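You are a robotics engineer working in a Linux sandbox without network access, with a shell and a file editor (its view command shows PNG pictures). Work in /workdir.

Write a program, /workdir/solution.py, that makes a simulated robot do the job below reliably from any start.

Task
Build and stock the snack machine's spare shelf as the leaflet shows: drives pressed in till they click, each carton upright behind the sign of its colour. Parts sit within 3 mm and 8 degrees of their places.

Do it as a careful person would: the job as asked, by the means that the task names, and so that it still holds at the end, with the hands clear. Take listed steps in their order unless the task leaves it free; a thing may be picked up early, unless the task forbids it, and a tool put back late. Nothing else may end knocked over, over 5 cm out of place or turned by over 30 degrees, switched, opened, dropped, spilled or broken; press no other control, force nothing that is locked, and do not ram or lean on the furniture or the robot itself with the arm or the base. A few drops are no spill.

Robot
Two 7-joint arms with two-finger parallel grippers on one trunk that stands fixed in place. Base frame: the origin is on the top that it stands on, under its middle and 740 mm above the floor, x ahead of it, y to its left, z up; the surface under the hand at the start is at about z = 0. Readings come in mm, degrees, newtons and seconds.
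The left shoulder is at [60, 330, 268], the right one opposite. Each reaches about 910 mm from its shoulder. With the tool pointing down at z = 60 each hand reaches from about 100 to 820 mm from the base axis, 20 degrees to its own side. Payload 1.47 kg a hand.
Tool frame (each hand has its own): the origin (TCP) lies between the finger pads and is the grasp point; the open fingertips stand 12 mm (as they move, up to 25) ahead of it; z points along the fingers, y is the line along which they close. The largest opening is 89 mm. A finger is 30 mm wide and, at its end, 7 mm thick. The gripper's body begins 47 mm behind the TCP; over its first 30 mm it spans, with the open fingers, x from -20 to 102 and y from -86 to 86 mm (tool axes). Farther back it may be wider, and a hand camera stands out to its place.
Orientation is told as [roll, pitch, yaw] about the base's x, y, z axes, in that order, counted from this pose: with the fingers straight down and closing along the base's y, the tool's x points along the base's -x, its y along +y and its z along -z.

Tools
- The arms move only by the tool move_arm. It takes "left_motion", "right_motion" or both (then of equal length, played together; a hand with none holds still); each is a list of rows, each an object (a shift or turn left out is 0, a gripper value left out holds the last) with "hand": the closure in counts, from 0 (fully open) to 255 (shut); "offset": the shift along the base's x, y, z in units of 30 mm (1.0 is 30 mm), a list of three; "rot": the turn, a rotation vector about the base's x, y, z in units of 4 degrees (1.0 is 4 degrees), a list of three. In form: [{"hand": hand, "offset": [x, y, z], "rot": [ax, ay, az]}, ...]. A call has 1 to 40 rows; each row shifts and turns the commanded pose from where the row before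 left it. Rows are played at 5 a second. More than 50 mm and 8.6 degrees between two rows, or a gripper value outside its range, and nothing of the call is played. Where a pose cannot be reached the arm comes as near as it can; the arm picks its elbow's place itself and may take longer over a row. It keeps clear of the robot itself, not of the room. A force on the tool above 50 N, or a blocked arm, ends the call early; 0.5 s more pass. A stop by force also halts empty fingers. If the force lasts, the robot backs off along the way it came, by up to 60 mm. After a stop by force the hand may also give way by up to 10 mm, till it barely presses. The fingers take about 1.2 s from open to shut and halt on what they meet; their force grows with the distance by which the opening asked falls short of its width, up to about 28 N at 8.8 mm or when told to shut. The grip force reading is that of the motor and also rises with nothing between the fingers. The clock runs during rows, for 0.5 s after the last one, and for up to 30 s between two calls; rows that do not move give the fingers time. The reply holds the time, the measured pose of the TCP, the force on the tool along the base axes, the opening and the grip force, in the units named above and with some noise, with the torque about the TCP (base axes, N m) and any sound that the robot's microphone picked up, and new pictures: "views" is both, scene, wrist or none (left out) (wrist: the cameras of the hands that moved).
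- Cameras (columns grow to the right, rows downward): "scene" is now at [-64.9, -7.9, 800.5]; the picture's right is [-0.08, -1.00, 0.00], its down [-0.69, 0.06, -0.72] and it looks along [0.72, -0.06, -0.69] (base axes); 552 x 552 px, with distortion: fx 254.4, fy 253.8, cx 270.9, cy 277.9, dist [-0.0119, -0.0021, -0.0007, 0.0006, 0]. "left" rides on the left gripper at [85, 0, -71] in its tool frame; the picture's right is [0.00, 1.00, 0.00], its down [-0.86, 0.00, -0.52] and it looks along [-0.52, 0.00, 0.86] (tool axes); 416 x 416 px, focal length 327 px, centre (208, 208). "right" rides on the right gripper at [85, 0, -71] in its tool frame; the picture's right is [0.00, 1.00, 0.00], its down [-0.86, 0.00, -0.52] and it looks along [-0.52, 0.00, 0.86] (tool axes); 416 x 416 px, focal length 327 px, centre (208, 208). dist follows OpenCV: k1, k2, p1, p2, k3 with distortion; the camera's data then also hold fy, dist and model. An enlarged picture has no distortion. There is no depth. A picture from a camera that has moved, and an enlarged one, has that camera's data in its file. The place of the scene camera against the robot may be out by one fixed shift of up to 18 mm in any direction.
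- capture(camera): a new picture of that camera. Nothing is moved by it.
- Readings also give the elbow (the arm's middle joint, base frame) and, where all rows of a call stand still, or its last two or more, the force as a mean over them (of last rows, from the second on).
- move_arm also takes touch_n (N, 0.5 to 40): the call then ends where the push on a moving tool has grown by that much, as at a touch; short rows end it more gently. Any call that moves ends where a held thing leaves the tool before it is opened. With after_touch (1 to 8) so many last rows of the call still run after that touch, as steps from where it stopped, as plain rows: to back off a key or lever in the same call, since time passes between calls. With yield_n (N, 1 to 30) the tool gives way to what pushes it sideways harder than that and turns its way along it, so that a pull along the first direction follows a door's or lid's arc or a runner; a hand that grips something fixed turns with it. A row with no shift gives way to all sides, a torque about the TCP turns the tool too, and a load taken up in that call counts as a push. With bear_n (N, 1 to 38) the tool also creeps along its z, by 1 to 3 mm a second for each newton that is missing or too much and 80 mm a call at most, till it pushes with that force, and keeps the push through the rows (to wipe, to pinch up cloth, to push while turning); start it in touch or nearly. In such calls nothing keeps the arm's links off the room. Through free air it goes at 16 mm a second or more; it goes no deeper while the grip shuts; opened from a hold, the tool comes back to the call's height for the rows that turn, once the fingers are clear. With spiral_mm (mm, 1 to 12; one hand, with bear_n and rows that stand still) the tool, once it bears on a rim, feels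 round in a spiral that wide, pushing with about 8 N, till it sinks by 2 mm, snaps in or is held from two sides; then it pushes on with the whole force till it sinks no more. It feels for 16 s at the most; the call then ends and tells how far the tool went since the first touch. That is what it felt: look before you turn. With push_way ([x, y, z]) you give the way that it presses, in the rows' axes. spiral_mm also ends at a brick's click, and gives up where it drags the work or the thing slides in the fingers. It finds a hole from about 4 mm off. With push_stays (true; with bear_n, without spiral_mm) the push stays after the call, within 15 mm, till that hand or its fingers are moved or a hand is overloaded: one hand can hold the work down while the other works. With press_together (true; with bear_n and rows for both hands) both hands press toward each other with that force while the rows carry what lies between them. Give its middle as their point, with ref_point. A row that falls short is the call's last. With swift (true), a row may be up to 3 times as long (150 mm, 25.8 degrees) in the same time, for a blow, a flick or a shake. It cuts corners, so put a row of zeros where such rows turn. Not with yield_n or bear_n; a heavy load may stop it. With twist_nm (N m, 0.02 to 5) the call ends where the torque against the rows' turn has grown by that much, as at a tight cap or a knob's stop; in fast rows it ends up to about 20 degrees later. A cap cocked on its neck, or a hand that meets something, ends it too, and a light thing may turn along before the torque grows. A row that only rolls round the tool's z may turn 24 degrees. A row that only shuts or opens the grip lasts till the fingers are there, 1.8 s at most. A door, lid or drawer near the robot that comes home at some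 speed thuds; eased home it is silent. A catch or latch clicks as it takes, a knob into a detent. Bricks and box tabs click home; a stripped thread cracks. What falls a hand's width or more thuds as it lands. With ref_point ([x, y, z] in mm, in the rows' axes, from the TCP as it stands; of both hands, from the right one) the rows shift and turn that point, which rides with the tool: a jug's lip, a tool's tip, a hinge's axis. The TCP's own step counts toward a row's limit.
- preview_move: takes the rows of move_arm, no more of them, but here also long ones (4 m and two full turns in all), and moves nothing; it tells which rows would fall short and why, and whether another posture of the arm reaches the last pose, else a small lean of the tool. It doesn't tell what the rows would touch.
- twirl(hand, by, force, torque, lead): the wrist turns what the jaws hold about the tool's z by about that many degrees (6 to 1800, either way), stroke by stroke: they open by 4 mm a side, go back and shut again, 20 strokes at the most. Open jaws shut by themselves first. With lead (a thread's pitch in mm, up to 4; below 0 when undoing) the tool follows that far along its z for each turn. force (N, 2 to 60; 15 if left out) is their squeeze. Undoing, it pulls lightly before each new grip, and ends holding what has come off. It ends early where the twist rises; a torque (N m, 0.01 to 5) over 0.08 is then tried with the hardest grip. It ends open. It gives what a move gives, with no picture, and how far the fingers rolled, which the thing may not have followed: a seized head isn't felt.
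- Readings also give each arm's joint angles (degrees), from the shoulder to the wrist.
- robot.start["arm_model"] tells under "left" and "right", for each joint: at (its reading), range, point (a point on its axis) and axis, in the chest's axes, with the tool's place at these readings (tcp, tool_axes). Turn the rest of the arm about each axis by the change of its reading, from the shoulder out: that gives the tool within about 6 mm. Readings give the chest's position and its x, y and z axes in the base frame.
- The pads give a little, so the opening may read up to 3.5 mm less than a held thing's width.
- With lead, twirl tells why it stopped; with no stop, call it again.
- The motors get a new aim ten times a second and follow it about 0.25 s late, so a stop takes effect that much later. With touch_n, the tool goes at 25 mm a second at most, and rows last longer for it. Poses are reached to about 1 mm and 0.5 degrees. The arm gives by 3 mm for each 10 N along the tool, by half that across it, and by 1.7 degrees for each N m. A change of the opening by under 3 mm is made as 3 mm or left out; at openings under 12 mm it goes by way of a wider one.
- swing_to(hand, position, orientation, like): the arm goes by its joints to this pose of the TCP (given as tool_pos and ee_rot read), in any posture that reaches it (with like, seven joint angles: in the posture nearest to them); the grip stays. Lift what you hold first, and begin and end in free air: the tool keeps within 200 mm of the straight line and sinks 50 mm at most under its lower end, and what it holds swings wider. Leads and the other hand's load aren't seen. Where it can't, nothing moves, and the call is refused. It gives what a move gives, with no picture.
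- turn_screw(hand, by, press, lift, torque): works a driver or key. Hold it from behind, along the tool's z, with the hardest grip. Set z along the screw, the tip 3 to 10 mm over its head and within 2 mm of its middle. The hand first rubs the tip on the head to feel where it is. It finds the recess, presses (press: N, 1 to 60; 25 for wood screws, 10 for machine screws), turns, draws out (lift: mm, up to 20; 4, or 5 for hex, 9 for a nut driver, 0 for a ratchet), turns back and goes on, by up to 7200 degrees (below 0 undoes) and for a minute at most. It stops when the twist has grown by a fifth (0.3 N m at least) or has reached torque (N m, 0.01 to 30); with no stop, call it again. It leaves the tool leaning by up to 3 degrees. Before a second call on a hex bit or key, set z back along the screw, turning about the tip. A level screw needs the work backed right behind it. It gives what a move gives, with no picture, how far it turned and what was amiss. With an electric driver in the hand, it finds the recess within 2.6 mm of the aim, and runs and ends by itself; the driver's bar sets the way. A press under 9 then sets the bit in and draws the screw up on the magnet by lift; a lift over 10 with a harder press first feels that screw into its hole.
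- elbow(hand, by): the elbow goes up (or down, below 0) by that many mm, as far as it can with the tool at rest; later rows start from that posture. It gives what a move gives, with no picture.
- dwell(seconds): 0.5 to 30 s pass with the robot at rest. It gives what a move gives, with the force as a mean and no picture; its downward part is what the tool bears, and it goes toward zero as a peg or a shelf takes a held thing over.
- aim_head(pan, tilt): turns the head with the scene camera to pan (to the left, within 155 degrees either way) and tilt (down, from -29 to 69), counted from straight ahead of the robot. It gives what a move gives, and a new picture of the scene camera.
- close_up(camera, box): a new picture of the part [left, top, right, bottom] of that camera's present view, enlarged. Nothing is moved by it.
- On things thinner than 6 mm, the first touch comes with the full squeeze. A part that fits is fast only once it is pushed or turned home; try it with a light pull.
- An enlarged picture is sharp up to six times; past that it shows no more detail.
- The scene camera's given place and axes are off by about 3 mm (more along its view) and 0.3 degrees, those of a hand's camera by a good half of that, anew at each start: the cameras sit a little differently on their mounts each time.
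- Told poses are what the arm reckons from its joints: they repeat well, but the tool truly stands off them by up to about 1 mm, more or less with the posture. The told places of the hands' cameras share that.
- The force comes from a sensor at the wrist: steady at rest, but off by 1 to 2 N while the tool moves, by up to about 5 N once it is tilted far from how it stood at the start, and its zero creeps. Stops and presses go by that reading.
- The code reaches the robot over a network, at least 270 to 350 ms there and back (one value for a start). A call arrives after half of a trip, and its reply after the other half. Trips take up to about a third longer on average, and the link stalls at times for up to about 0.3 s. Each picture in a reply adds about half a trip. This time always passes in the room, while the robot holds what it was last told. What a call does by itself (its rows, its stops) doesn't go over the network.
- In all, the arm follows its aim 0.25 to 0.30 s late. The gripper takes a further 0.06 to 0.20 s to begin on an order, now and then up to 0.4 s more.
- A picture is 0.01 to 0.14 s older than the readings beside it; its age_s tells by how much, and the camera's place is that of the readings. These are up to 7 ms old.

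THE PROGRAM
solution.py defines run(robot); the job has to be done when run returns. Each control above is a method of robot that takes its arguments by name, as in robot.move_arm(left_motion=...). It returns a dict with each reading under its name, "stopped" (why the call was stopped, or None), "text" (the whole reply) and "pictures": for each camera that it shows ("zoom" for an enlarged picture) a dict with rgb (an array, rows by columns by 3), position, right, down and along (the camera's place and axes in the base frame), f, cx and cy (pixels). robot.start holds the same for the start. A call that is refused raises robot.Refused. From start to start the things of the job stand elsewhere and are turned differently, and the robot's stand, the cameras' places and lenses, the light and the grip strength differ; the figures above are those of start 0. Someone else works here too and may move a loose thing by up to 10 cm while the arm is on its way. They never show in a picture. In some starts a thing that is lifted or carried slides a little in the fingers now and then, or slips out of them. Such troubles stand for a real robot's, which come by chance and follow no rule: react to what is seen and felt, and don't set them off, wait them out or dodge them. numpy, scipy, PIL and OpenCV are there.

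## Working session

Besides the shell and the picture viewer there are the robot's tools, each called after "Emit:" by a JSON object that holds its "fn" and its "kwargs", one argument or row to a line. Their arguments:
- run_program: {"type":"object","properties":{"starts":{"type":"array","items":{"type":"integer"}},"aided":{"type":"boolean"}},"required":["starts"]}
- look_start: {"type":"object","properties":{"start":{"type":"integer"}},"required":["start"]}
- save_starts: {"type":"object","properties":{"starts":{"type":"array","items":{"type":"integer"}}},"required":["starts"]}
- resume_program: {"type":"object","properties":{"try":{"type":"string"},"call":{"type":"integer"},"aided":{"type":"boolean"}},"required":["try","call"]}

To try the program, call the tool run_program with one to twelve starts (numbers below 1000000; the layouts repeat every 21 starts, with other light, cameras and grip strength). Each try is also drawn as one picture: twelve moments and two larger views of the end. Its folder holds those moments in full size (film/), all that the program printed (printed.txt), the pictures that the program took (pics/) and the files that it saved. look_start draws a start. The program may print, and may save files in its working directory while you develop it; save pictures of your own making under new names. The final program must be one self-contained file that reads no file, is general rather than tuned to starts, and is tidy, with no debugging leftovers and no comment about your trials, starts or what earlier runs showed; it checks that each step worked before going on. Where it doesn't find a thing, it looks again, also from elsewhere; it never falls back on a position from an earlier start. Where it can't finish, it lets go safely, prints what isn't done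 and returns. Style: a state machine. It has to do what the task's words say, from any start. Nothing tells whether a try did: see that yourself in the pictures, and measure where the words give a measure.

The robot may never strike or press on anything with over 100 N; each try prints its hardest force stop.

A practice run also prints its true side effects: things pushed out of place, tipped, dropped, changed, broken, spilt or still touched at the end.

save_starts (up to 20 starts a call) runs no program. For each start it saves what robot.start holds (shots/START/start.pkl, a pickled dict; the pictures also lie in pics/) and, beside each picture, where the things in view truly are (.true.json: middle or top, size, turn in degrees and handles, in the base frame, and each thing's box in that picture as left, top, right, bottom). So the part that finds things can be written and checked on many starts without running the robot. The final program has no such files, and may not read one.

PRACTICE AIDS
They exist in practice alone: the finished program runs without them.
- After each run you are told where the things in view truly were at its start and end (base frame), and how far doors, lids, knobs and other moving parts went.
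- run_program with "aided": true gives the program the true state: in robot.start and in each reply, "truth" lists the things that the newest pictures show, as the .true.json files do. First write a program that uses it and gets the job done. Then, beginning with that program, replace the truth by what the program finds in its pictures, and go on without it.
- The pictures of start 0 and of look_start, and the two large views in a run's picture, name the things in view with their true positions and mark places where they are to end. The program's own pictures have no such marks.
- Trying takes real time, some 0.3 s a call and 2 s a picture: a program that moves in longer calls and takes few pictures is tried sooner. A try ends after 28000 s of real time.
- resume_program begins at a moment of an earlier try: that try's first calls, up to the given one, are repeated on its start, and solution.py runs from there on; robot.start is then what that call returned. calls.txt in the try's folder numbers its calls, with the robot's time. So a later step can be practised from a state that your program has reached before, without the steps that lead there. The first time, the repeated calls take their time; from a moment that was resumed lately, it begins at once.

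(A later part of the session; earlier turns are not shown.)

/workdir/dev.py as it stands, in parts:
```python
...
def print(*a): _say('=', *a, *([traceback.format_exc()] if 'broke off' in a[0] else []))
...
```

View /workdir/runs/032_start233/film.png

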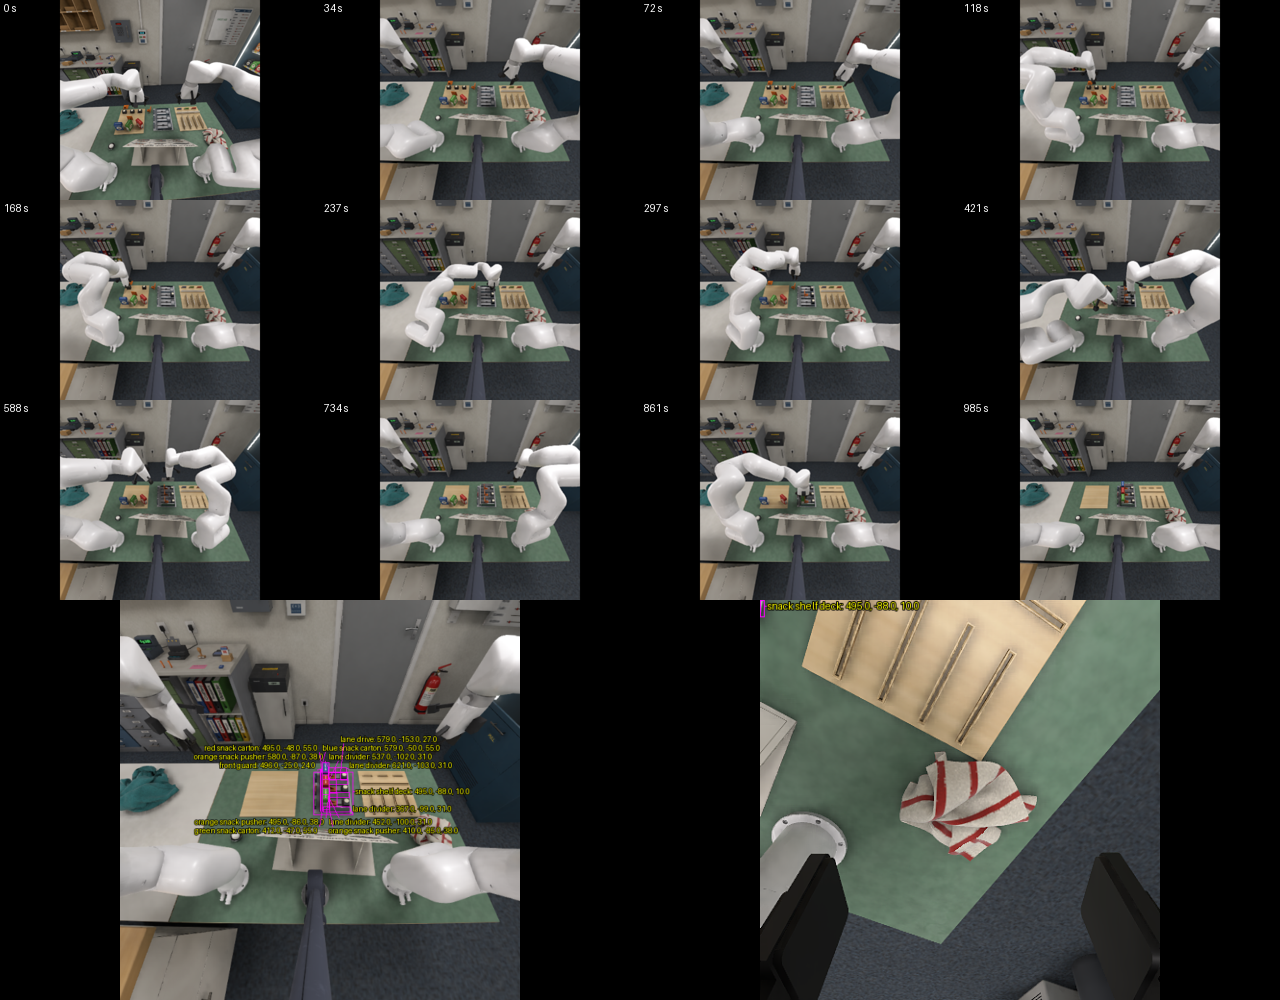

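Emit:
{"fn": "run_program", "kwargs": {
  "starts": [453,475,497,519,541,563,585,607,630,650]
}}

```text
start 453: the program ran to its end; ended at 1042 s after 473 calls; force stops 0; side effects: none; picture: runs/033_start453/film.png
truly, at the start (base frame, mm): snack shelf deck middle [532.0, 13.0, 10.0], turned 5.0 degrees; lane divider middle [420.0, -365.0, 32.0], turned 90.0 degrees; lane divider middle [420.0, -305.0, 32.0], turned 90.0 degrees; lane divider middle [420.0, -245.0, 32.0], turned 90.0 degrees; lane divider middle [420.0, -185.0, 32.0], turned 90.0 degrees; front guard middle [540.0, -275.0, 25.0], turned 90.0 degrees; blue lane sign middle [600.0, -190.0, 22.0], turned 90.0 degrees; red lane sign middle [600.0, -360.0, 22.0], turned 90.0 degrees; green lane sign middle [600.0, -275.0, 22.0], turned 90.0 degrees; orange snack pusher middle [524.0, 235.0, 39.0], turned 147.0 degrees; blue snack carton middle [395.0, 420.0, 56.0], turned 90.0 degrees; orange snack pusher middle [463.0, 373.0, 39.0], turned 57.0 degrees; red snack carton middle [395.0, 250.0, 56.0], turned 90.0 degrees; orange snack pusher middle [454.0, 518.0, 20.0], turned -158.0 degrees; green snack carton middle [395.0, 335.0, 56.0], turned 90.0 degrees; lane drive middle [590.0, 250.0, 28.0], turned 90.0 degrees
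truly, at the end (base frame, mm): snack shelf deck middle [532.0, 13.0, 10.0], turned 5.0 degrees; lane divider middle [489.0, 23.0, 31.0], turned -175.0 degrees; lane divider middle [574.0, 30.0, 31.0], turned 5.0 degrees; lane divider middle [659.0, 37.0, 31.0], turned -175.0 degrees; lane divider middle [404.0, 16.0, 31.0], turned 5.0 degrees; front guard middle [538.0, -49.0, 24.0], turned -175.0 degrees; blue lane sign middle [455.0, -81.0, 21.0], turned 5.0 degrees; red lane sign middle [540.0, -75.0, 21.0], turned 5.0 degrees; green lane sign middle [625.0, -67.0, 21.0], turned 5.0 degrees; orange snack pusher middle [533.0, 11.0, 38.0], turned 5.0 degrees; blue snack carton middle [450.0, -34.0, 55.0], turned -175.0 degrees; orange snack pusher middle [448.0, 3.0, 38.0], turned 5.0 degrees; red snack carton middle [534.0, -27.0, 55.0], turned 5.0 degrees; orange snack pusher middle [618.0, 18.0, 38.0], turned 5.0 degrees; green snack carton middle [621.0, -19.0, 55.0], turned 5.0 degrees; lane drive middle [527.0, 77.0, 27.0], turned -175.0 degrees
lanes from left to right: blue, red, green
drive is in its place
drive is in its place
drive is in its place
pusher is in its place
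pusher is in its place
pusher is in its place
divider is in its place
divider is in its place
divider is in its place
divider is in its place
guard is in its place
red sign is in its place
green sign is in its place
blue sign is in its place
red carton is in its place
blue carton is in its place
green carton is in its place
the shelf is built and stocked

start 475: the program ran to its end; ended at 1346 s after 599 calls; force stops 0; side effects: none; picture: runs/033_start475/film.png
truly, at the start (base frame, mm): snack shelf deck middle [439.0, -75.0, 10.0], turned 87.0 degrees; lane divider middle [420.0, -465.0, 32.0], turned 90.0 degrees; lane divider middle [420.0, -405.0, 32.0], turned 90.0 degrees; lane divider middle [420.0, -345.0, 32.0], turned 90.0 degrees; lane divider middle [420.0, -285.0, 32.0], turned 90.0 degrees; front guard middle [540.0, -375.0, 25.0], turned 90.0 degrees; blue lane sign middle [600.0, -290.0, 22.0], turned 90.0 degrees; red lane sign middle [600.0, -460.0, 22.0], turned 90.0 degrees; green lane sign middle [600.0, -375.0, 22.0], turned 90.0 degrees; orange snack pusher middle [619.0, 10.0, 31.0], turned 17.0 degrees; blue snack carton middle [395.0, 320.0, 56.0], turned 90.0 degrees; orange snack pusher middle [503.0, 308.0, 39.0], turned 125.0 degrees; red snack carton middle [395.0, 150.0, 56.0], turned 90.0 degrees; orange snack pusher middle [657.0, 250.0, 36.0], turned -119.0 degrees; green snack carton middle [395.0, 235.0, 56.0], turned 90.0 degrees; lane drive middle [607.0, 167.0, 23.0], turned -1.0 degrees
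truly, at the end (base frame, mm): snack shelf deck middle [439.0, -75.0, 10.0], turned 87.0 degrees; lane divider middle [419.0, -221.0, 18.0], turned 89.0 degrees; lane divider middle [429.0, -32.0, 31.0], turned 86.0 degrees; lane divider middle [433.0, 53.0, 31.0], turned -94.0 degrees; lane divider middle [418.0, -199.0, 31.0], turned 87.0 degrees; front guard middle [501.0, -79.0, 24.0], turned 87.0 degrees; red lane sign middle [527.0, -80.0, 21.0], turned 86.0 degrees; green lane sign middle [532.0, 5.0, 21.0], turned 86.0 degrees; orange snack pusher middle [441.0, -76.0, 38.0], turned 87.0 degrees; blue snack carton middle [473.0, -162.0, 55.0], turned 86.0 degrees; orange snack pusher middle [436.0, -161.0, 38.0], turned 86.0 degrees; red snack carton middle [479.0, -79.0, 55.0], turned 87.0 degrees; orange snack pusher middle [447.0, 9.0, 38.0], turned 87.0 degrees; green snack carton middle [483.0, 8.0, 55.0], turned 86.0 degrees; lane drive middle [370.0, -156.0, 27.0], turned -94.0 degrees; lane drive middle [375.0, -72.0, 27.0], turned 86.0 degrees
lanes from left to right: blue, red, green
drive is in its place
drive is in its place
drive is in its place
pusher slipped out of the fingers
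pusher is in its place
pusher is in its place
pusher is in its place
divider is in its place
divider is in its place
divider is in its place
divider slipped out of the fingers
guard is in its place
red sign is in its place
blue sign is in its place
green sign slipped out of the fingers
green sign is in its place
red carton is in its place
green carton is in its place
blue carton is in its place
not done: divider is not in its place

start 497: the program ran to its end; ended at 1081 s after 499 calls; force stops 0; side effects: none; picture: runs/033_start497/film.png
truly, at the start (base frame, mm): snack shelf deck middle [589.0, -77.0, 10.0], turned 99.0 degrees; lane divider middle [420.0, -465.0, 32.0], turned 90.0 degrees; lane divider middle [420.0, -405.0, 32.0], turned 90.0 degrees; lane divider middle [420.0, -345.0, 32.0], turned 90.0 degrees; lane divider middle [420.0, -285.0, 32.0], turned 90.0 degrees; front guard middle [540.0, -375.0, 25.0], turned 90.0 degrees; blue lane sign middle [600.0, -290.0, 22.0], turned 90.0 degrees; red lane sign middle [600.0, -460.0, 22.0], turned 90.0 degrees; green lane sign middle [600.0, -375.0, 22.0], turned 90.0 degrees; orange snack pusher middle [512.0, 175.0, 39.0], turned -45.0 degrees; blue snack carton middle [395.0, 320.0, 56.0], turned 90.0 degrees; orange snack pusher middle [529.0, 245.0, 39.0], turned 5.0 degrees; red snack carton middle [395.0, 150.0, 56.0], turned 90.0 degrees; orange snack pusher middle [509.0, 389.0, 35.0], turned 0.0 degrees; green snack carton middle [395.0, 235.0, 56.0], turned 90.0 degrees; lane drive middle [594.0, 169.0, 23.0], turned 179.0 degrees
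truly, at the end (base frame, mm): snack shelf deck middle [589.0, -77.0, 10.0], turned 99.0 degrees; lane divider middle [596.0, -205.0, 31.0], turned -81.0 degrees; lane divider middle [557.0, 47.0, 31.0], turned 99.0 degrees; lane divider middle [582.0, -121.0, 31.0], turned -81.0 degrees; lane divider middle [570.0, -37.0, 31.0], turned 99.0 degrees; front guard middle [652.0, -68.0, 24.0], turned -81.0 degrees; blue lane sign middle [689.0, -148.0, 21.0], turned 98.0 degrees; red lane sign middle [676.0, -64.0, 21.0], turned 98.0 degrees; green lane sign middle [663.0, 20.0, 21.0], turned -81.0 degrees; orange snack pusher middle [592.0, -77.0, 38.0], turned 99.0 degrees; blue snack carton middle [640.0, -155.0, 55.0], turned 100.0 degrees; orange snack pusher middle [579.0, 7.0, 38.0], turned 99.0 degrees; red snack carton middle [629.0, -71.0, 55.0], turned -82.0 degrees; orange snack pusher middle [605.0, -160.0, 38.0], turned 99.0 degrees; green snack carton middle [615.0, 12.0, 55.0], turned 98.0 degrees; lane drive middle [538.0, -171.0, 27.0], turned 99.0 degrees
lanes from left to right: blue, red, green
drive is in its place
drive is in its place
drive is in its place
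pusher is in its place
pusher is in its place
pusher is in its place
divider is in its place
divider is in its place
divider is in its place
divider is in its place
guard is in its place
blue sign is in its place
red sign is in its place
green sign is in its place
green carton is in its place
red carton is in its place
blue carton is in its place
the shelf is built and stocked

start 519: the program ran to its end; ended at 1178 s after 558 calls; force stops 0; side effects: none; picture: runs/033_start519/film.png
truly, at the start (base frame, mm): snack shelf deck middle [501.0, 171.0, 10.0], turned 4.0 degrees; lane divider middle [420.0, -265.0, 32.0], turned 90.0 degrees; lane divider middle [420.0, -205.0, 32.0], turned 90.0 degrees; lane divider middle [420.0, -145.0, 32.0], turned 90.0 degrees; lane divider middle [420.0, -85.0, 32.0], turned 90.0 degrees; front guard middle [540.0, -175.0, 25.0], turned 90.0 degrees; blue lane sign middle [600.0, -90.0, 22.0], turned 90.0 degrees; red lane sign middle [600.0, -260.0, 22.0], turned 90.0 degrees; green lane sign middle [600.0, -175.0, 22.0], turned 90.0 degrees; orange snack pusher middle [519.0, 355.0, 39.0], turned -76.0 degrees; blue snack carton middle [377.0, 524.0, 56.0], turned 87.0 degrees; orange snack pusher middle [502.0, 489.0, 39.0], turned 42.0 degrees; red snack carton middle [395.0, 350.0, 56.0], turned 90.0 degrees; orange snack pusher middle [509.0, 593.0, 35.0], turned -39.0 degrees; green snack carton middle [388.0, 442.0, 56.0], turned 10.0 degrees; lane drive middle [590.0, 350.0, 28.0], turned 90.0 degrees
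truly, at the end (base frame, mm): snack shelf deck middle [501.0, 171.0, 10.0], turned 4.0 degrees; lane divider middle [627.0, 193.0, 31.0], turned 4.0 degrees; lane divider middle [458.0, 181.0, 31.0], turned 5.0 degrees; lane divider middle [543.0, 187.0, 31.0], turned 5.0 degrees; lane divider middle [372.0, 174.0, 31.0], turned 4.0 degrees; front guard middle [506.0, 108.0, 24.0], turned 4.0 degrees; blue lane sign middle [423.0, 76.0, 21.0], turned -176.0 degrees; red lane sign middle [508.0, 84.0, 21.0], turned -176.0 degrees; green lane sign middle [593.0, 90.0, 21.0], turned 4.0 degrees; orange snack pusher middle [502.0, 168.0, 38.0], turned 5.0 degrees; blue snack carton middle [418.0, 125.0, 55.0], turned 5.0 degrees; orange snack pusher middle [417.0, 162.0, 38.0], turned 5.0 degrees; red snack carton middle [506.0, 131.0, 55.0], turned -176.0 degrees; orange snack pusher middle [586.0, 175.0, 38.0], turned 5.0 degrees; green snack carton middle [590.0, 138.0, 55.0], turned 3.0 degrees; lane drive middle [581.0, 241.0, 27.0], turned -176.0 degrees
lanes from left to right: blue, red, green
drive is in its place
drive is in its place
drive is in its place
pusher is in its place
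pusher is in its place
pusher is in its place
divider is in its place
divider is in its place
divider is in its place
divider is in its place
guard is in its place
red sign is in its place
blue sign is in its place
green sign is in its place
blue carton is in its place
red carton is in its place
green carton is in its place
the shelf is built and stocked

start 541: the program ran to its end; ended at 1111 s after 502 calls; force stops 0; side effects: none; picture: runs/033_start541/film.png
truly, at the start (base frame, mm): snack shelf deck middle [495.0, -71.0, 10.0], turned 85.0 degrees; lane divider middle [420.0, -465.0, 32.0], turned 90.0 degrees; lane divider middle [420.0, -405.0, 32.0], turned 90.0 degrees; lane divider middle [420.0, -345.0, 32.0], turned 90.0 degrees; lane divider middle [420.0, -285.0, 32.0], turned 90.0 degrees; front guard middle [540.0, -375.0, 25.0], turned 90.0 degrees; blue lane sign middle [600.0, -290.0, 22.0], turned 90.0 degrees; red lane sign middle [600.0, -460.0, 22.0], turned 90.0 degrees; green lane sign middle [600.0, -375.0, 22.0], turned 90.0 degrees; orange snack pusher middle [505.0, 150.0, 39.0], turned 90.0 degrees; blue snack carton middle [395.0, 320.0, 56.0], turned 90.0 degrees; orange snack pusher middle [505.0, 235.0, 39.0], turned 90.0 degrees; red snack carton middle [411.0, 147.0, 56.0], turned -160.0 degrees; orange snack pusher middle [475.0, 312.0, 39.0], turned -108.0 degrees; green snack carton middle [395.0, 235.0, 56.0], turned 90.0 degrees; lane drive middle [590.0, 150.0, 28.0], turned 90.0 degrees
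truly, at the end (base frame, mm): snack shelf deck middle [495.0, -71.0, 10.0], turned 85.0 degrees; lane divider middle [493.0, 58.0, 31.0], turned -95.0 degrees; lane divider middle [479.0, -112.0, 31.0], turned 85.0 degrees; lane divider middle [471.0, -196.0, 31.0], turned -95.0 degrees; lane divider middle [486.0, -27.0, 31.0], turned 85.0 degrees; front guard middle [558.0, -76.0, 24.0], turned 85.0 degrees; blue lane sign middle [575.0, -163.0, 21.0], turned -96.0 degrees; green lane sign middle [590.0, 7.0, 21.0], turned -96.0 degrees; orange snack pusher middle [498.0, -72.0, 38.0], turned 85.0 degrees; blue snack carton middle [526.0, -160.0, 55.0], turned 85.0 degrees; orange snack pusher middle [505.0, 13.0, 38.0], turned 85.0 degrees; red snack carton middle [534.0, -75.0, 55.0], turned -95.0 degrees; orange snack pusher middle [491.0, -155.0, 38.0], turned 86.0 degrees; green snack carton middle [542.0, 10.0, 55.0], turned 85.0 degrees; lane drive middle [431.0, -65.0, 27.0], turned -95.0 degrees; lane drive middle [424.0, -150.0, 27.0], turned 85.0 degrees
lanes from left to right: blue, red, green
drive is in its place
drive is in its place
drive is in its place
pusher is in its place
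pusher slipped out of the fingers
pusher slipped out of the fingers
pusher is in its place
pusher is in its place
divider is in its place
divider is in its place
divider is in its place
divider is in its place
guard is in its place
red sign is in its place
blue sign is in its place
green sign is in its place
green carton is in its place
red carton is in its place
blue carton is in its place
the shelf is built and stocked

start 563: the program ran to its end; ended at 1046 s after 507 calls; force stops 0; side effects: none; picture: runs/033_start563/film.png
truly, at the start (base frame, mm): snack shelf deck middle [453.0, -64.0, 10.0], turned 90.0 degrees; lane divider middle [420.0, -465.0, 32.0], turned 90.0 degrees; lane divider middle [420.0, -405.0, 32.0], turned 90.0 degrees; lane divider middle [420.0, -345.0, 32.0], turned 90.0 degrees; lane divider middle [420.0, -285.0, 32.0], turned 90.0 degrees; front guard middle [540.0, -375.0, 25.0], turned 90.0 degrees; blue lane sign middle [600.0, -290.0, 22.0], turned 90.0 degrees; red lane sign middle [600.0, -460.0, 22.0], turned 90.0 degrees; green lane sign middle [600.0, -375.0, 22.0], turned 90.0 degrees; orange snack pusher middle [643.0, 43.0, 31.0], turned -131.0 degrees; blue snack carton middle [402.0, 310.0, 56.0], turned -13.0 degrees; orange snack pusher middle [464.0, 236.0, 39.0], turned 92.0 degrees; red snack carton middle [395.0, 150.0, 56.0], turned 90.0 degrees; orange snack pusher middle [497.0, 348.0, 39.0], turned 94.0 degrees; green snack carton middle [395.0, 235.0, 56.0], turned 90.0 degrees; lane drive middle [606.0, 137.0, 23.0], turned 152.0 degrees
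truly, at the end (base frame, mm): snack shelf deck middle [453.0, -64.0, 10.0], turned 90.0 degrees; lane divider middle [441.0, 64.0, 31.0], turned 89.0 degrees; lane divider middle [439.0, -191.0, 31.0], turned -90.0 degrees; lane divider middle [440.0, -22.0, 31.0], turned -90.0 degrees; lane divider middle [440.0, -107.0, 31.0], turned -90.0 degrees; front guard middle [516.0, -64.0, 24.0], turned 90.0 degrees; blue lane sign middle [540.0, -150.0, 21.0], turned -91.0 degrees; red lane sign middle [541.0, -65.0, 21.0], turned 89.0 degrees; green lane sign middle [542.0, 20.0, 21.0], turned -91.0 degrees; orange snack pusher middle [456.0, 20.0, 38.0], turned 90.0 degrees; blue snack carton middle [492.0, -150.0, 55.0], turned -91.0 degrees; orange snack pusher middle [455.0, -150.0, 38.0], turned 90.0 degrees; red snack carton middle [492.0, -64.0, 55.0], turned -90.0 degrees; orange snack pusher middle [455.0, -65.0, 38.0], turned 89.0 degrees; green snack carton middle [493.0, 21.0, 55.0], turned 90.0 degrees; lane drive middle [389.0, -64.0, 27.0], turned 90.0 degrees
lanes from left to right: blue, red, green
drive is in its place
drive is in its place
drive is in its place
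pusher is in its place
pusher is in its place
pusher is in its place
divider is in its place
divider is in its place
divider is in its place
divider is in its place
guard is in its place
red sign is in its place
blue sign is in its place
green sign is in its place
red carton is in its place
green carton is in its place
blue carton is in its place
the shelf is built and stocked

start 585: the program ran to its end; ended at 1026 s after 491 calls; force stops 0; side effects: none; picture: runs/033_start585/film.png
truly, at the start (base frame, mm): snack shelf deck middle [506.0, -93.0, 10.0], turned -7.0 degrees; lane divider middle [420.0, -465.0, 32.0], turned 90.0 degrees; lane divider middle [420.0, -405.0, 32.0], turned 90.0 degrees; lane divider middle [420.0, -345.0, 32.0], turned 90.0 degrees; lane divider middle [420.0, -285.0, 32.0], turned 90.0 degrees; front guard middle [540.0, -375.0, 25.0], turned 90.0 degrees; blue lane sign middle [600.0, -290.0, 22.0], turned 90.0 degrees; red lane sign middle [600.0, -460.0, 22.0], turned 90.0 degrees; green lane sign middle [600.0, -375.0, 22.0], turned 90.0 degrees; orange snack pusher middle [657.0, 185.0, 35.0], turned 46.0 degrees; blue snack carton middle [393.0, 293.0, 56.0], turned 88.0 degrees; orange snack pusher middle [477.0, 231.0, 39.0], turned 151.0 degrees; red snack carton middle [388.0, 123.0, 56.0], turned 88.0 degrees; orange snack pusher middle [495.0, 324.0, 39.0], turned 93.0 degrees; green snack carton middle [390.0, 208.0, 56.0], turned 88.0 degrees; lane drive middle [583.0, 117.0, 28.0], turned 88.0 degrees
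truly, at the end (base frame, mm): snack shelf deck middle [506.0, -93.0, 10.0], turned -7.0 degrees; lane divider middle [634.0, -94.0, 31.0], turned 173.0 degrees; lane divider middle [466.0, -75.0, 31.0], turned -7.0 degrees; lane divider middle [550.0, -85.0, 31.0], turned 173.0 degrees; lane divider middle [381.0, -65.0, 31.0], turned 173.0 degrees; front guard middle [499.0, -156.0, 24.0], turned 173.0 degrees; blue lane sign middle [412.0, -170.0, 21.0], turned -7.0 degrees; red lane sign middle [495.0, -181.0, 21.0], turned -7.0 degrees; green lane sign middle [580.0, -190.0, 21.0], turned -7.0 degrees; orange snack pusher middle [591.0, -105.0, 38.0], turned -7.0 degrees; blue snack carton middle [416.0, -122.0, 55.0], turned -7.0 degrees; orange snack pusher middle [422.0, -86.0, 38.0], turned -6.0 degrees; red snack carton middle [500.0, -132.0, 55.0], turned 174.0 degrees; orange snack pusher middle [506.0, -96.0, 38.0], turned -7.0 degrees; green snack carton middle [585.0, -142.0, 55.0], turned -7.0 degrees; lane drive middle [598.0, -39.0, 27.0], turned -7.0 degrees
lanes from left to right: blue, red, green
drive is in its place
drive is in its place
drive is in its place
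pusher is in its place
pusher is in its place
pusher is in its place
divider is in its place
divider is in its place
divider is in its place
divider is in its place
guard is in its place
green sign is in its place
red sign is in its place
blue sign is in its place
red carton is in its place
blue carton is in its place
green carton is in its place
the shelf is built and stocked

start 607: the program ran to its end; ended at 1034 s after 506 calls; force stops 0; side effects: none; picture: runs/033_start607/film.png
truly, at the start (base frame, mm): snack shelf deck middle [471.0, -99.0, 10.0], turned 12.0 degrees; lane divider middle [420.0, -465.0, 32.0], turned 90.0 degrees; lane divider middle [420.0, -405.0, 32.0], turned 90.0 degrees; lane divider middle [420.0, -345.0, 32.0], turned 90.0 degrees; lane divider middle [420.0, -285.0, 32.0], turned 90.0 degrees; front guard middle [540.0, -375.0, 25.0], turned 90.0 degrees; blue lane sign middle [600.0, -290.0, 22.0], turned 90.0 degrees; red lane sign middle [600.0, -460.0, 22.0], turned 90.0 degrees; green lane sign middle [600.0, -375.0, 22.0], turned 90.0 degrees; orange snack pusher middle [601.0, 68.0, 31.0], turned -89.0 degrees; blue snack carton middle [398.0, 333.0, 56.0], turned -102.0 degrees; orange snack pusher middle [505.0, 235.0, 39.0], turned 90.0 degrees; red snack carton middle [395.0, 150.0, 56.0], turned 90.0 degrees; orange snack pusher middle [644.0, 280.0, 39.0], turned -91.0 degrees; green snack carton middle [395.0, 235.0, 56.0], turned 90.0 degrees; lane drive middle [592.0, 165.0, 23.0], turned -34.0 degrees
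truly, at the end (base frame, mm): snack shelf deck middle [471.0, -99.0, 10.0], turned 12.0 degrees; lane divider middle [344.0, -113.0, 31.0], turned -168.0 degrees; lane divider middle [427.0, -96.0, 31.0], turned 12.0 degrees; lane divider middle [593.0, -59.0, 31.0], turned 12.0 degrees; lane divider middle [510.0, -77.0, 31.0], turned 12.0 degrees; front guard middle [484.0, -160.0, 24.0], turned -168.0 degrees; blue lane sign middle [407.0, -203.0, 21.0], turned 12.0 degrees; red lane sign middle [490.0, -185.0, 21.0], turned 12.0 degrees; green lane sign middle [573.0, -166.0, 21.0], turned 12.0 degrees; orange snack pusher middle [555.0, -84.0, 38.0], turned 12.0 degrees; blue snack carton middle [396.0, -156.0, 55.0], turned -168.0 degrees; orange snack pusher middle [389.0, -119.0, 38.0], turned 12.0 degrees; red snack carton middle [480.0, -138.0, 55.0], turned 13.0 degrees; orange snack pusher middle [472.0, -102.0, 38.0], turned 12.0 degrees; green snack carton middle [562.0, -120.0, 55.0], turned -167.0 degrees; lane drive middle [541.0, -19.0, 27.0], turned 12.0 degrees
lanes from left to right: blue, red, green
drive is in its place
drive is in its place
drive is in its place
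pusher is in its place
pusher is in its place
pusher is in its place
divider is in its place
divider is in its place
divider is in its place
divider is in its place
guard is in its place
red sign is in its place
blue sign is in its place
green sign is in its place
red carton is in its place
blue carton is in its place
green carton is in its place
the shelf is built and stocked

start 630: the program ran to its end; ended at 1035 s after 477 calls; force stops 0; side effects: none; picture: runs/033_start630/film.png
truly, at the start (base frame, mm): snack shelf deck middle [459.0, -68.0, 10.0], turned -103.0 degrees; lane divider middle [420.0, -465.0, 32.0], turned 90.0 degrees; lane divider middle [420.0, -405.0, 32.0], turned 90.0 degrees; lane divider middle [420.0, -345.0, 32.0], turned 90.0 degrees; lane divider middle [420.0, -285.0, 32.0], turned 90.0 degrees; front guard middle [540.0, -375.0, 25.0], turned 90.0 degrees; blue lane sign middle [600.0, -290.0, 22.0], turned 90.0 degrees; red lane sign middle [600.0, -460.0, 22.0], turned 90.0 degrees; green lane sign middle [600.0, -375.0, 22.0], turned 90.0 degrees; orange snack pusher middle [658.0, 204.0, 36.0], turned 26.0 degrees; blue snack carton middle [395.0, 320.0, 56.0], turned 90.0 degrees; orange snack pusher middle [467.0, 249.0, 39.0], turned 143.0 degrees; red snack carton middle [395.0, 150.0, 56.0], turned 90.0 degrees; orange snack pusher middle [466.0, 368.0, 39.0], turned -83.0 degrees; green snack carton middle [395.0, 235.0, 56.0], turned 90.0 degrees; lane drive middle [609.0, 138.0, 23.0], turned -154.0 degrees
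truly, at the end (base frame, mm): snack shelf deck middle [459.0, -68.0, 10.0], turned -103.0 degrees; lane divider middle [462.0, -112.0, 31.0], turned 77.0 degrees; lane divider middle [482.0, -29.0, 31.0], turned -103.0 degrees; lane divider middle [501.0, 53.0, 31.0], turned 77.0 degrees; lane divider middle [443.0, -195.0, 31.0], turned 77.0 degrees; front guard middle [398.0, -54.0, 24.0], turned -103.0 degrees; blue lane sign middle [392.0, 34.0, 21.0], turned -103.0 degrees; red lane sign middle [373.0, -48.0, 21.0], turned -104.0 degrees; green lane sign middle [354.0, -131.0, 21.0], turned 76.0 degrees; orange snack pusher middle [457.0, -67.0, 38.0], turned -103.0 degrees; blue snack carton middle [438.0, 24.0, 55.0], turned -103.0 degrees; orange snack pusher middle [476.0, 15.0, 38.0], turned -103.0 degrees; red snack carton middle [419.0, -59.0, 55.0], turned -103.0 degrees; green snack carton middle [400.0, -141.0, 55.0], turned -103.0 degrees; lane drive middle [502.0, -165.0, 27.0], turned -103.0 degrees; lane drive middle [521.0, -82.0, 27.0], turned 77.0 degrees
lanes from left to right: blue, red, green
drive is in its place
drive is in its place
drive is in its place
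pusher is in its place
pusher is in its place
pusher is in its place
divider is in its place
divider is in its place
divider is in its place
divider is in its place
guard is in its place
green sign is in its place
red sign is in its place
blue sign is in its place
red carton is in its place
green carton is in its place
blue carton is in its place
the shelf is built and stocked

start 650: the program ran to its end; ended at 1178 s after 558 calls; force stops 0; side effects: none; picture: runs/033_start650/film.png
truly, at the start (base frame, mm): snack shelf deck middle [455.0, 24.0, 10.0], turned 88.0 degrees; lane divider middle [420.0, -365.0, 32.0], turned 90.0 degrees; lane divider middle [420.0, -305.0, 32.0], turned 90.0 degrees; lane divider middle [420.0, -245.0, 32.0], turned 90.0 degrees; lane divider middle [420.0, -185.0, 32.0], turned 90.0 degrees; front guard middle [540.0, -275.0, 25.0], turned 90.0 degrees; blue lane sign middle [600.0, -190.0, 22.0], turned 90.0 degrees; red lane sign middle [600.0, -360.0, 22.0], turned 90.0 degrees; green lane sign middle [600.0, -275.0, 22.0], turned 90.0 degrees; orange snack pusher middle [629.0, 107.0, 31.0], turned -86.0 degrees; blue snack carton middle [395.0, 420.0, 56.0], turned 90.0 degrees; orange snack pusher middle [538.0, 340.0, 39.0], turned 82.0 degrees; red snack carton middle [395.0, 250.0, 56.0], turned 90.0 degrees; orange snack pusher middle [471.0, 435.0, 39.0], turned 38.0 degrees; green snack carton middle [410.0, 345.0, 56.0], turned -4.0 degrees; lane drive middle [575.0, 266.0, 23.0], turned -130.0 degrees
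truly, at the end (base frame, mm): snack shelf deck middle [455.0, 24.0, 10.0], turned 88.0 degrees; lane divider middle [444.0, 68.0, 31.0], turned 88.0 degrees; lane divider middle [441.0, -17.0, 31.0], turned -92.0 degrees; lane divider middle [448.0, 152.0, 31.0], turned -92.0 degrees; lane divider middle [437.0, -103.0, 31.0], turned 87.0 degrees; front guard middle [519.0, 22.0, 24.0], turned -92.0 degrees; blue lane sign middle [540.0, -64.0, 21.0], turned 87.0 degrees; red lane sign middle [543.0, 20.0, 21.0], turned -93.0 degrees; green lane sign middle [547.0, 106.0, 21.0], turned 87.0 degrees; orange snack pusher middle [454.0, -61.0, 38.0], turned 87.0 degrees; blue snack carton middle [491.0, -63.0, 55.0], turned 87.0 degrees; orange snack pusher middle [461.0, 109.0, 38.0], turned 88.0 degrees; red snack carton middle [494.0, 23.0, 55.0], turned 88.0 degrees; orange snack pusher middle [458.0, 24.0, 38.0], turned 88.0 degrees; green snack carton middle [498.0, 107.0, 55.0], turned -93.0 degrees; lane drive middle [388.0, -58.0, 27.0], turned 88.0 degrees
lanes from left to right: blue, red, green
drive is in its place
drive is in its place
drive is in its place
pusher is in its place
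pusher is in its place
pusher is in its place
divider is in its place
divider is in its place
divider is in its place
divider is in its place
guard slipped out of the fingers
guard is in its place
blue sign is in its place
red sign is in its place
green sign is in its place
blue carton is in its place
green carton is in its place
red carton is in its place
the shelf is built and stocked
```

```bash
cd /workdir; cat > end033.txt <<'EOF'
453: deck 532 13 10 5; divider 489 23 31 -175; divider 574 30 31 5; divider 659 37 31 -175; divider 404 16 31 5; guard 538 -49 24 -175; bluesign 455 -81 21 5; redsign 540 -75 21 5; greensign 625 -67 21 5; pusher 533 11 38 5; bluecarton 450 -34 55 -175; pusher 448 3 38 5; redcarton 534 -27 55 5; pusher 618 18 38 5; greencarton 621 -19 55 5; drive 527 77 27 -175
475: deck 439 -75 10 87; divider 419 -221 18 89; divider 429 -32 31 86; divider 433 53 31 -94; divider 418 -199 31 87; guard 501 -79 24 87; redsign 527 -80 21 86; greensign 532 5 21 86; pusher 441 -76 38 87; bluecarton 473 -162 55 86; pusher 436 -161 38 86; redcarton 479 -79 55 87; pusher 447 9 38 87; greencarton 483 8 55 86; drive 370 -156 27 -94; drive 375 -72 27 86
497: deck 589 -77 10 99; divider 596 -205 31 -81; divider 557 47 31 99; divider 582 -121 31 -81; divider 570 -37 31 99; guard 652 -68 24 -81; bluesign 689 -148 21 98; redsign 676 -64 21 98; greensign 663 20 21 -81; pusher 592 -77 38 99; bluecarton 640 -155 55 100; pusher 579 7 38 99; redcarton 629 -71 55 -82; pusher 605 -160 38 99; greencarton 615 12 55 98; drive 538 -171 27 99
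519: deck 501 171 10 4; divider 627 193 31 4; divider 458 181 31 5; divider 543 187 31 5; divider 372 174 31 4; guard 506 108 24 4; bluesign 423 76 21 -176; redsign 508 84 21 -176; greensign 593 90 21 4; pusher 502 168 38 5; bluecarton 418 125 55 5; pusher 417 162 38 5; redcarton 506 131 55 -176; pusher 586 175 38 5; greencarton 590 138 55 3; drive 581 241 27 -176
541: deck 495 -71 10 85; divider 493 58 31 -95; divider 479 -112 31 85; divider 471 -196 31 -95; divider 486 -27 31 85; guard 558 -76 24 85; bluesign 575 -163 21 -96; greensign 590 7 21 -96; pusher 498 -72 38 85; bluecarton 526 -160 55 85; pusher 505 13 38 85; redcarton 534 -75 55 -95; pusher 491 -155 38 86; greencarton 542 10 55 85; drive 431 -65 27 -95; drive 424 -150 27 85
563: deck 453 -64 10 90; divider 441 64 31 89; divider 439 -191 31 -90; divider 440 -22 31 -90; divider 440 -107 31 -90; guard 516 -64 24 90; bluesign 540 -150 21 -91; redsign 541 -65 21 89; greensign 542 20 21 -91; pusher 456 20 38 90; bluecarton 492 -150 55 -91; pusher 455 -150 38 90; redcarton 492 -64 55 -90; pusher 455 -65 38 89; greencarton 493 21 55 90; drive 389 -64 27 90
585: deck 506 -93 10 -7; divider 634 -94 31 173; divider 466 -75 31 -7; divider 550 -85 31 173; divider 381 -65 31 173; guard 499 -156 24 173; bluesign 412 -170 21 -7; redsign 495 -181 21 -7; greensign 580 -190 21 -7; pusher 591 -105 38 -7; bluecarton 416 -122 55 -7; pusher 422 -86 38 -6; redcarton 500 -132 55 174; pusher 506 -96 38 -7; greencarton 585 -142 55 -7; drive 598 -39 27 -7
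607: deck 471 -99 10 12; divider 344 -113 31 -168; divider 427 -96 31 12; divider 593 -59 31 12; divider 510 -77 31 12; guard 484 -160 24 -168; bluesign 407 -203 21 12; redsign 490 -185 21 12; greensign 573 -166 21 12; pusher 555 -84 38 12; bluecarton 396 -156 55 -168; pusher 389 -119 38 12; redcarton 480 -138 55 13; pusher 472 -102 38 12; greencarton 562 -120 55 -167; drive 541 -19 27 12
630: deck 459 -68 10 -103; divider 462 -112 31 77; divider 482 -29 31 -103; divider 501 53 31 77; divider 443 -195 31 77; guard 398 -54 24 -103; bluesign 392 34 21 -103; redsign 373 -48 21 -104; greensign 354 -131 21 76; pusher 457 -67 38 -103; bluecarton 438 24 55 -103; pusher 476 15 38 -103; redcarton 419 -59 55 -103; greencarton 400 -141 55 -103; drive 502 -165 27 -103; drive 521 -82 27 77
650: deck 455 24 10 88; divider 444 68 31 88; divider 441 -17 31 -92; divider 448 152 31 -92; divider 437 -103 31 87; guard 519 22 24 -92; bluesign 540 -64 21 87; redsign 543 20 21 -93; greensign 547 106 21 87; pusher 454 -61 38 87; bluecarton 491 -63 55 87; pusher 461 109 38 88; redcarton 494 23 55 88; pusher 458 24 38 88; greencarton 498 107 55 -93; drive 388 -58 27 88
EOF
cat > meas.py <<'EOF'
import sys, numpy as np
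L=[-85.1,0,85.1]
N={'drive':[(x,64.2,27) for x in L],'pusher':[(x,-2.3,38) for x in L],'divider':[(x,13.1,31) for x in(-127.65,-42.55,42.55,127.65)],'guard':[(0,-63.1,24)]}
for c,x in zip(('blue','red','green'),L): N[c+'sign']=[(x,-88.2,21)]; N[c+'carton']=[(x,-40,55)]
for l in open(sys.argv[1]):
    s,r=l.split(':'); it=[p.split() for p in r.split(';')]; d=np.array(it[0][1:],float)
    best=None
    # the deck's turn is told to a whole degree: take the turn within that rounding that fits the drives, pushers and signs best
    for dy in np.linspace(-.5,.5,11):
        a=np.radians(d[3]+dy); R=np.array([[np.cos(a),np.sin(a)],[-np.sin(a),np.cos(a)]]); out=[]
        for k,*v in it[1:]:
            v=np.array(v,float); p=np.r_[R@(v[:2]-d[:2]),v[2]]
            e=min((p-np.array(n) for n in N[k]),key=np.linalg.norm); per=360 if k=='pusher' else 180
            out.append((k,np.linalg.norm(e),abs((v[3]-d[3]+per/2)%per-per/2),e))
        c=sum(o[1]**2 for o in out if o[0] in('drive','pusher') or 'sign' in o[0])
        if best is None or c<best[0]: best=c,out
    out=sorted(best[1],key=lambda o:-o[1])
    print(s,'worst:',', '.join(f'{k} {e:.1f} mm' for k,e,_,_ in out[:3]),'| worst turn %.0f deg'%max(o[2] for o in out))
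EOF
python3 meas.py end033.txt
```

```text
453 worst: redcarton 1.5 mm, bluesign 1.3 mm, divider 1.1 mm | worst turn 0 deg
475 worst: divider 23.3 mm, divider 2.7 mm, redcarton 1.6 mm | worst turn 2 deg
497 worst: bluecarton 1.4 mm, greencarton 1.3 mm, pusher 1.2 mm | worst turn 1 deg
519 worst: redcarton 1.9 mm, bluecarton 1.4 mm, divider 1.1 mm | worst turn 1 deg
541 worst: bluecarton 1.8 mm, pusher 1.4 mm, pusher 1.1 mm | worst turn 1 deg
563 worst: pusher 1.1 mm, redcarton 1.1 mm, pusher 1.0 mm | worst turn 1 deg
585 worst: redcarton 1.5 mm, bluecarton 1.1 mm, greencarton 1.1 mm | worst turn 1 deg
607 worst: greensign 1.0 mm, drive 1.0 mm, pusher 1.0 mm | worst turn 1 deg
630 worst: greencarton 1.3 mm, bluecarton 1.2 mm, redcarton 1.0 mm | worst turn 1 deg
650 worst: divider 1.3 mm, redcarton 1.1 mm, guard 1.1 mm | worst turn 1 deg
```

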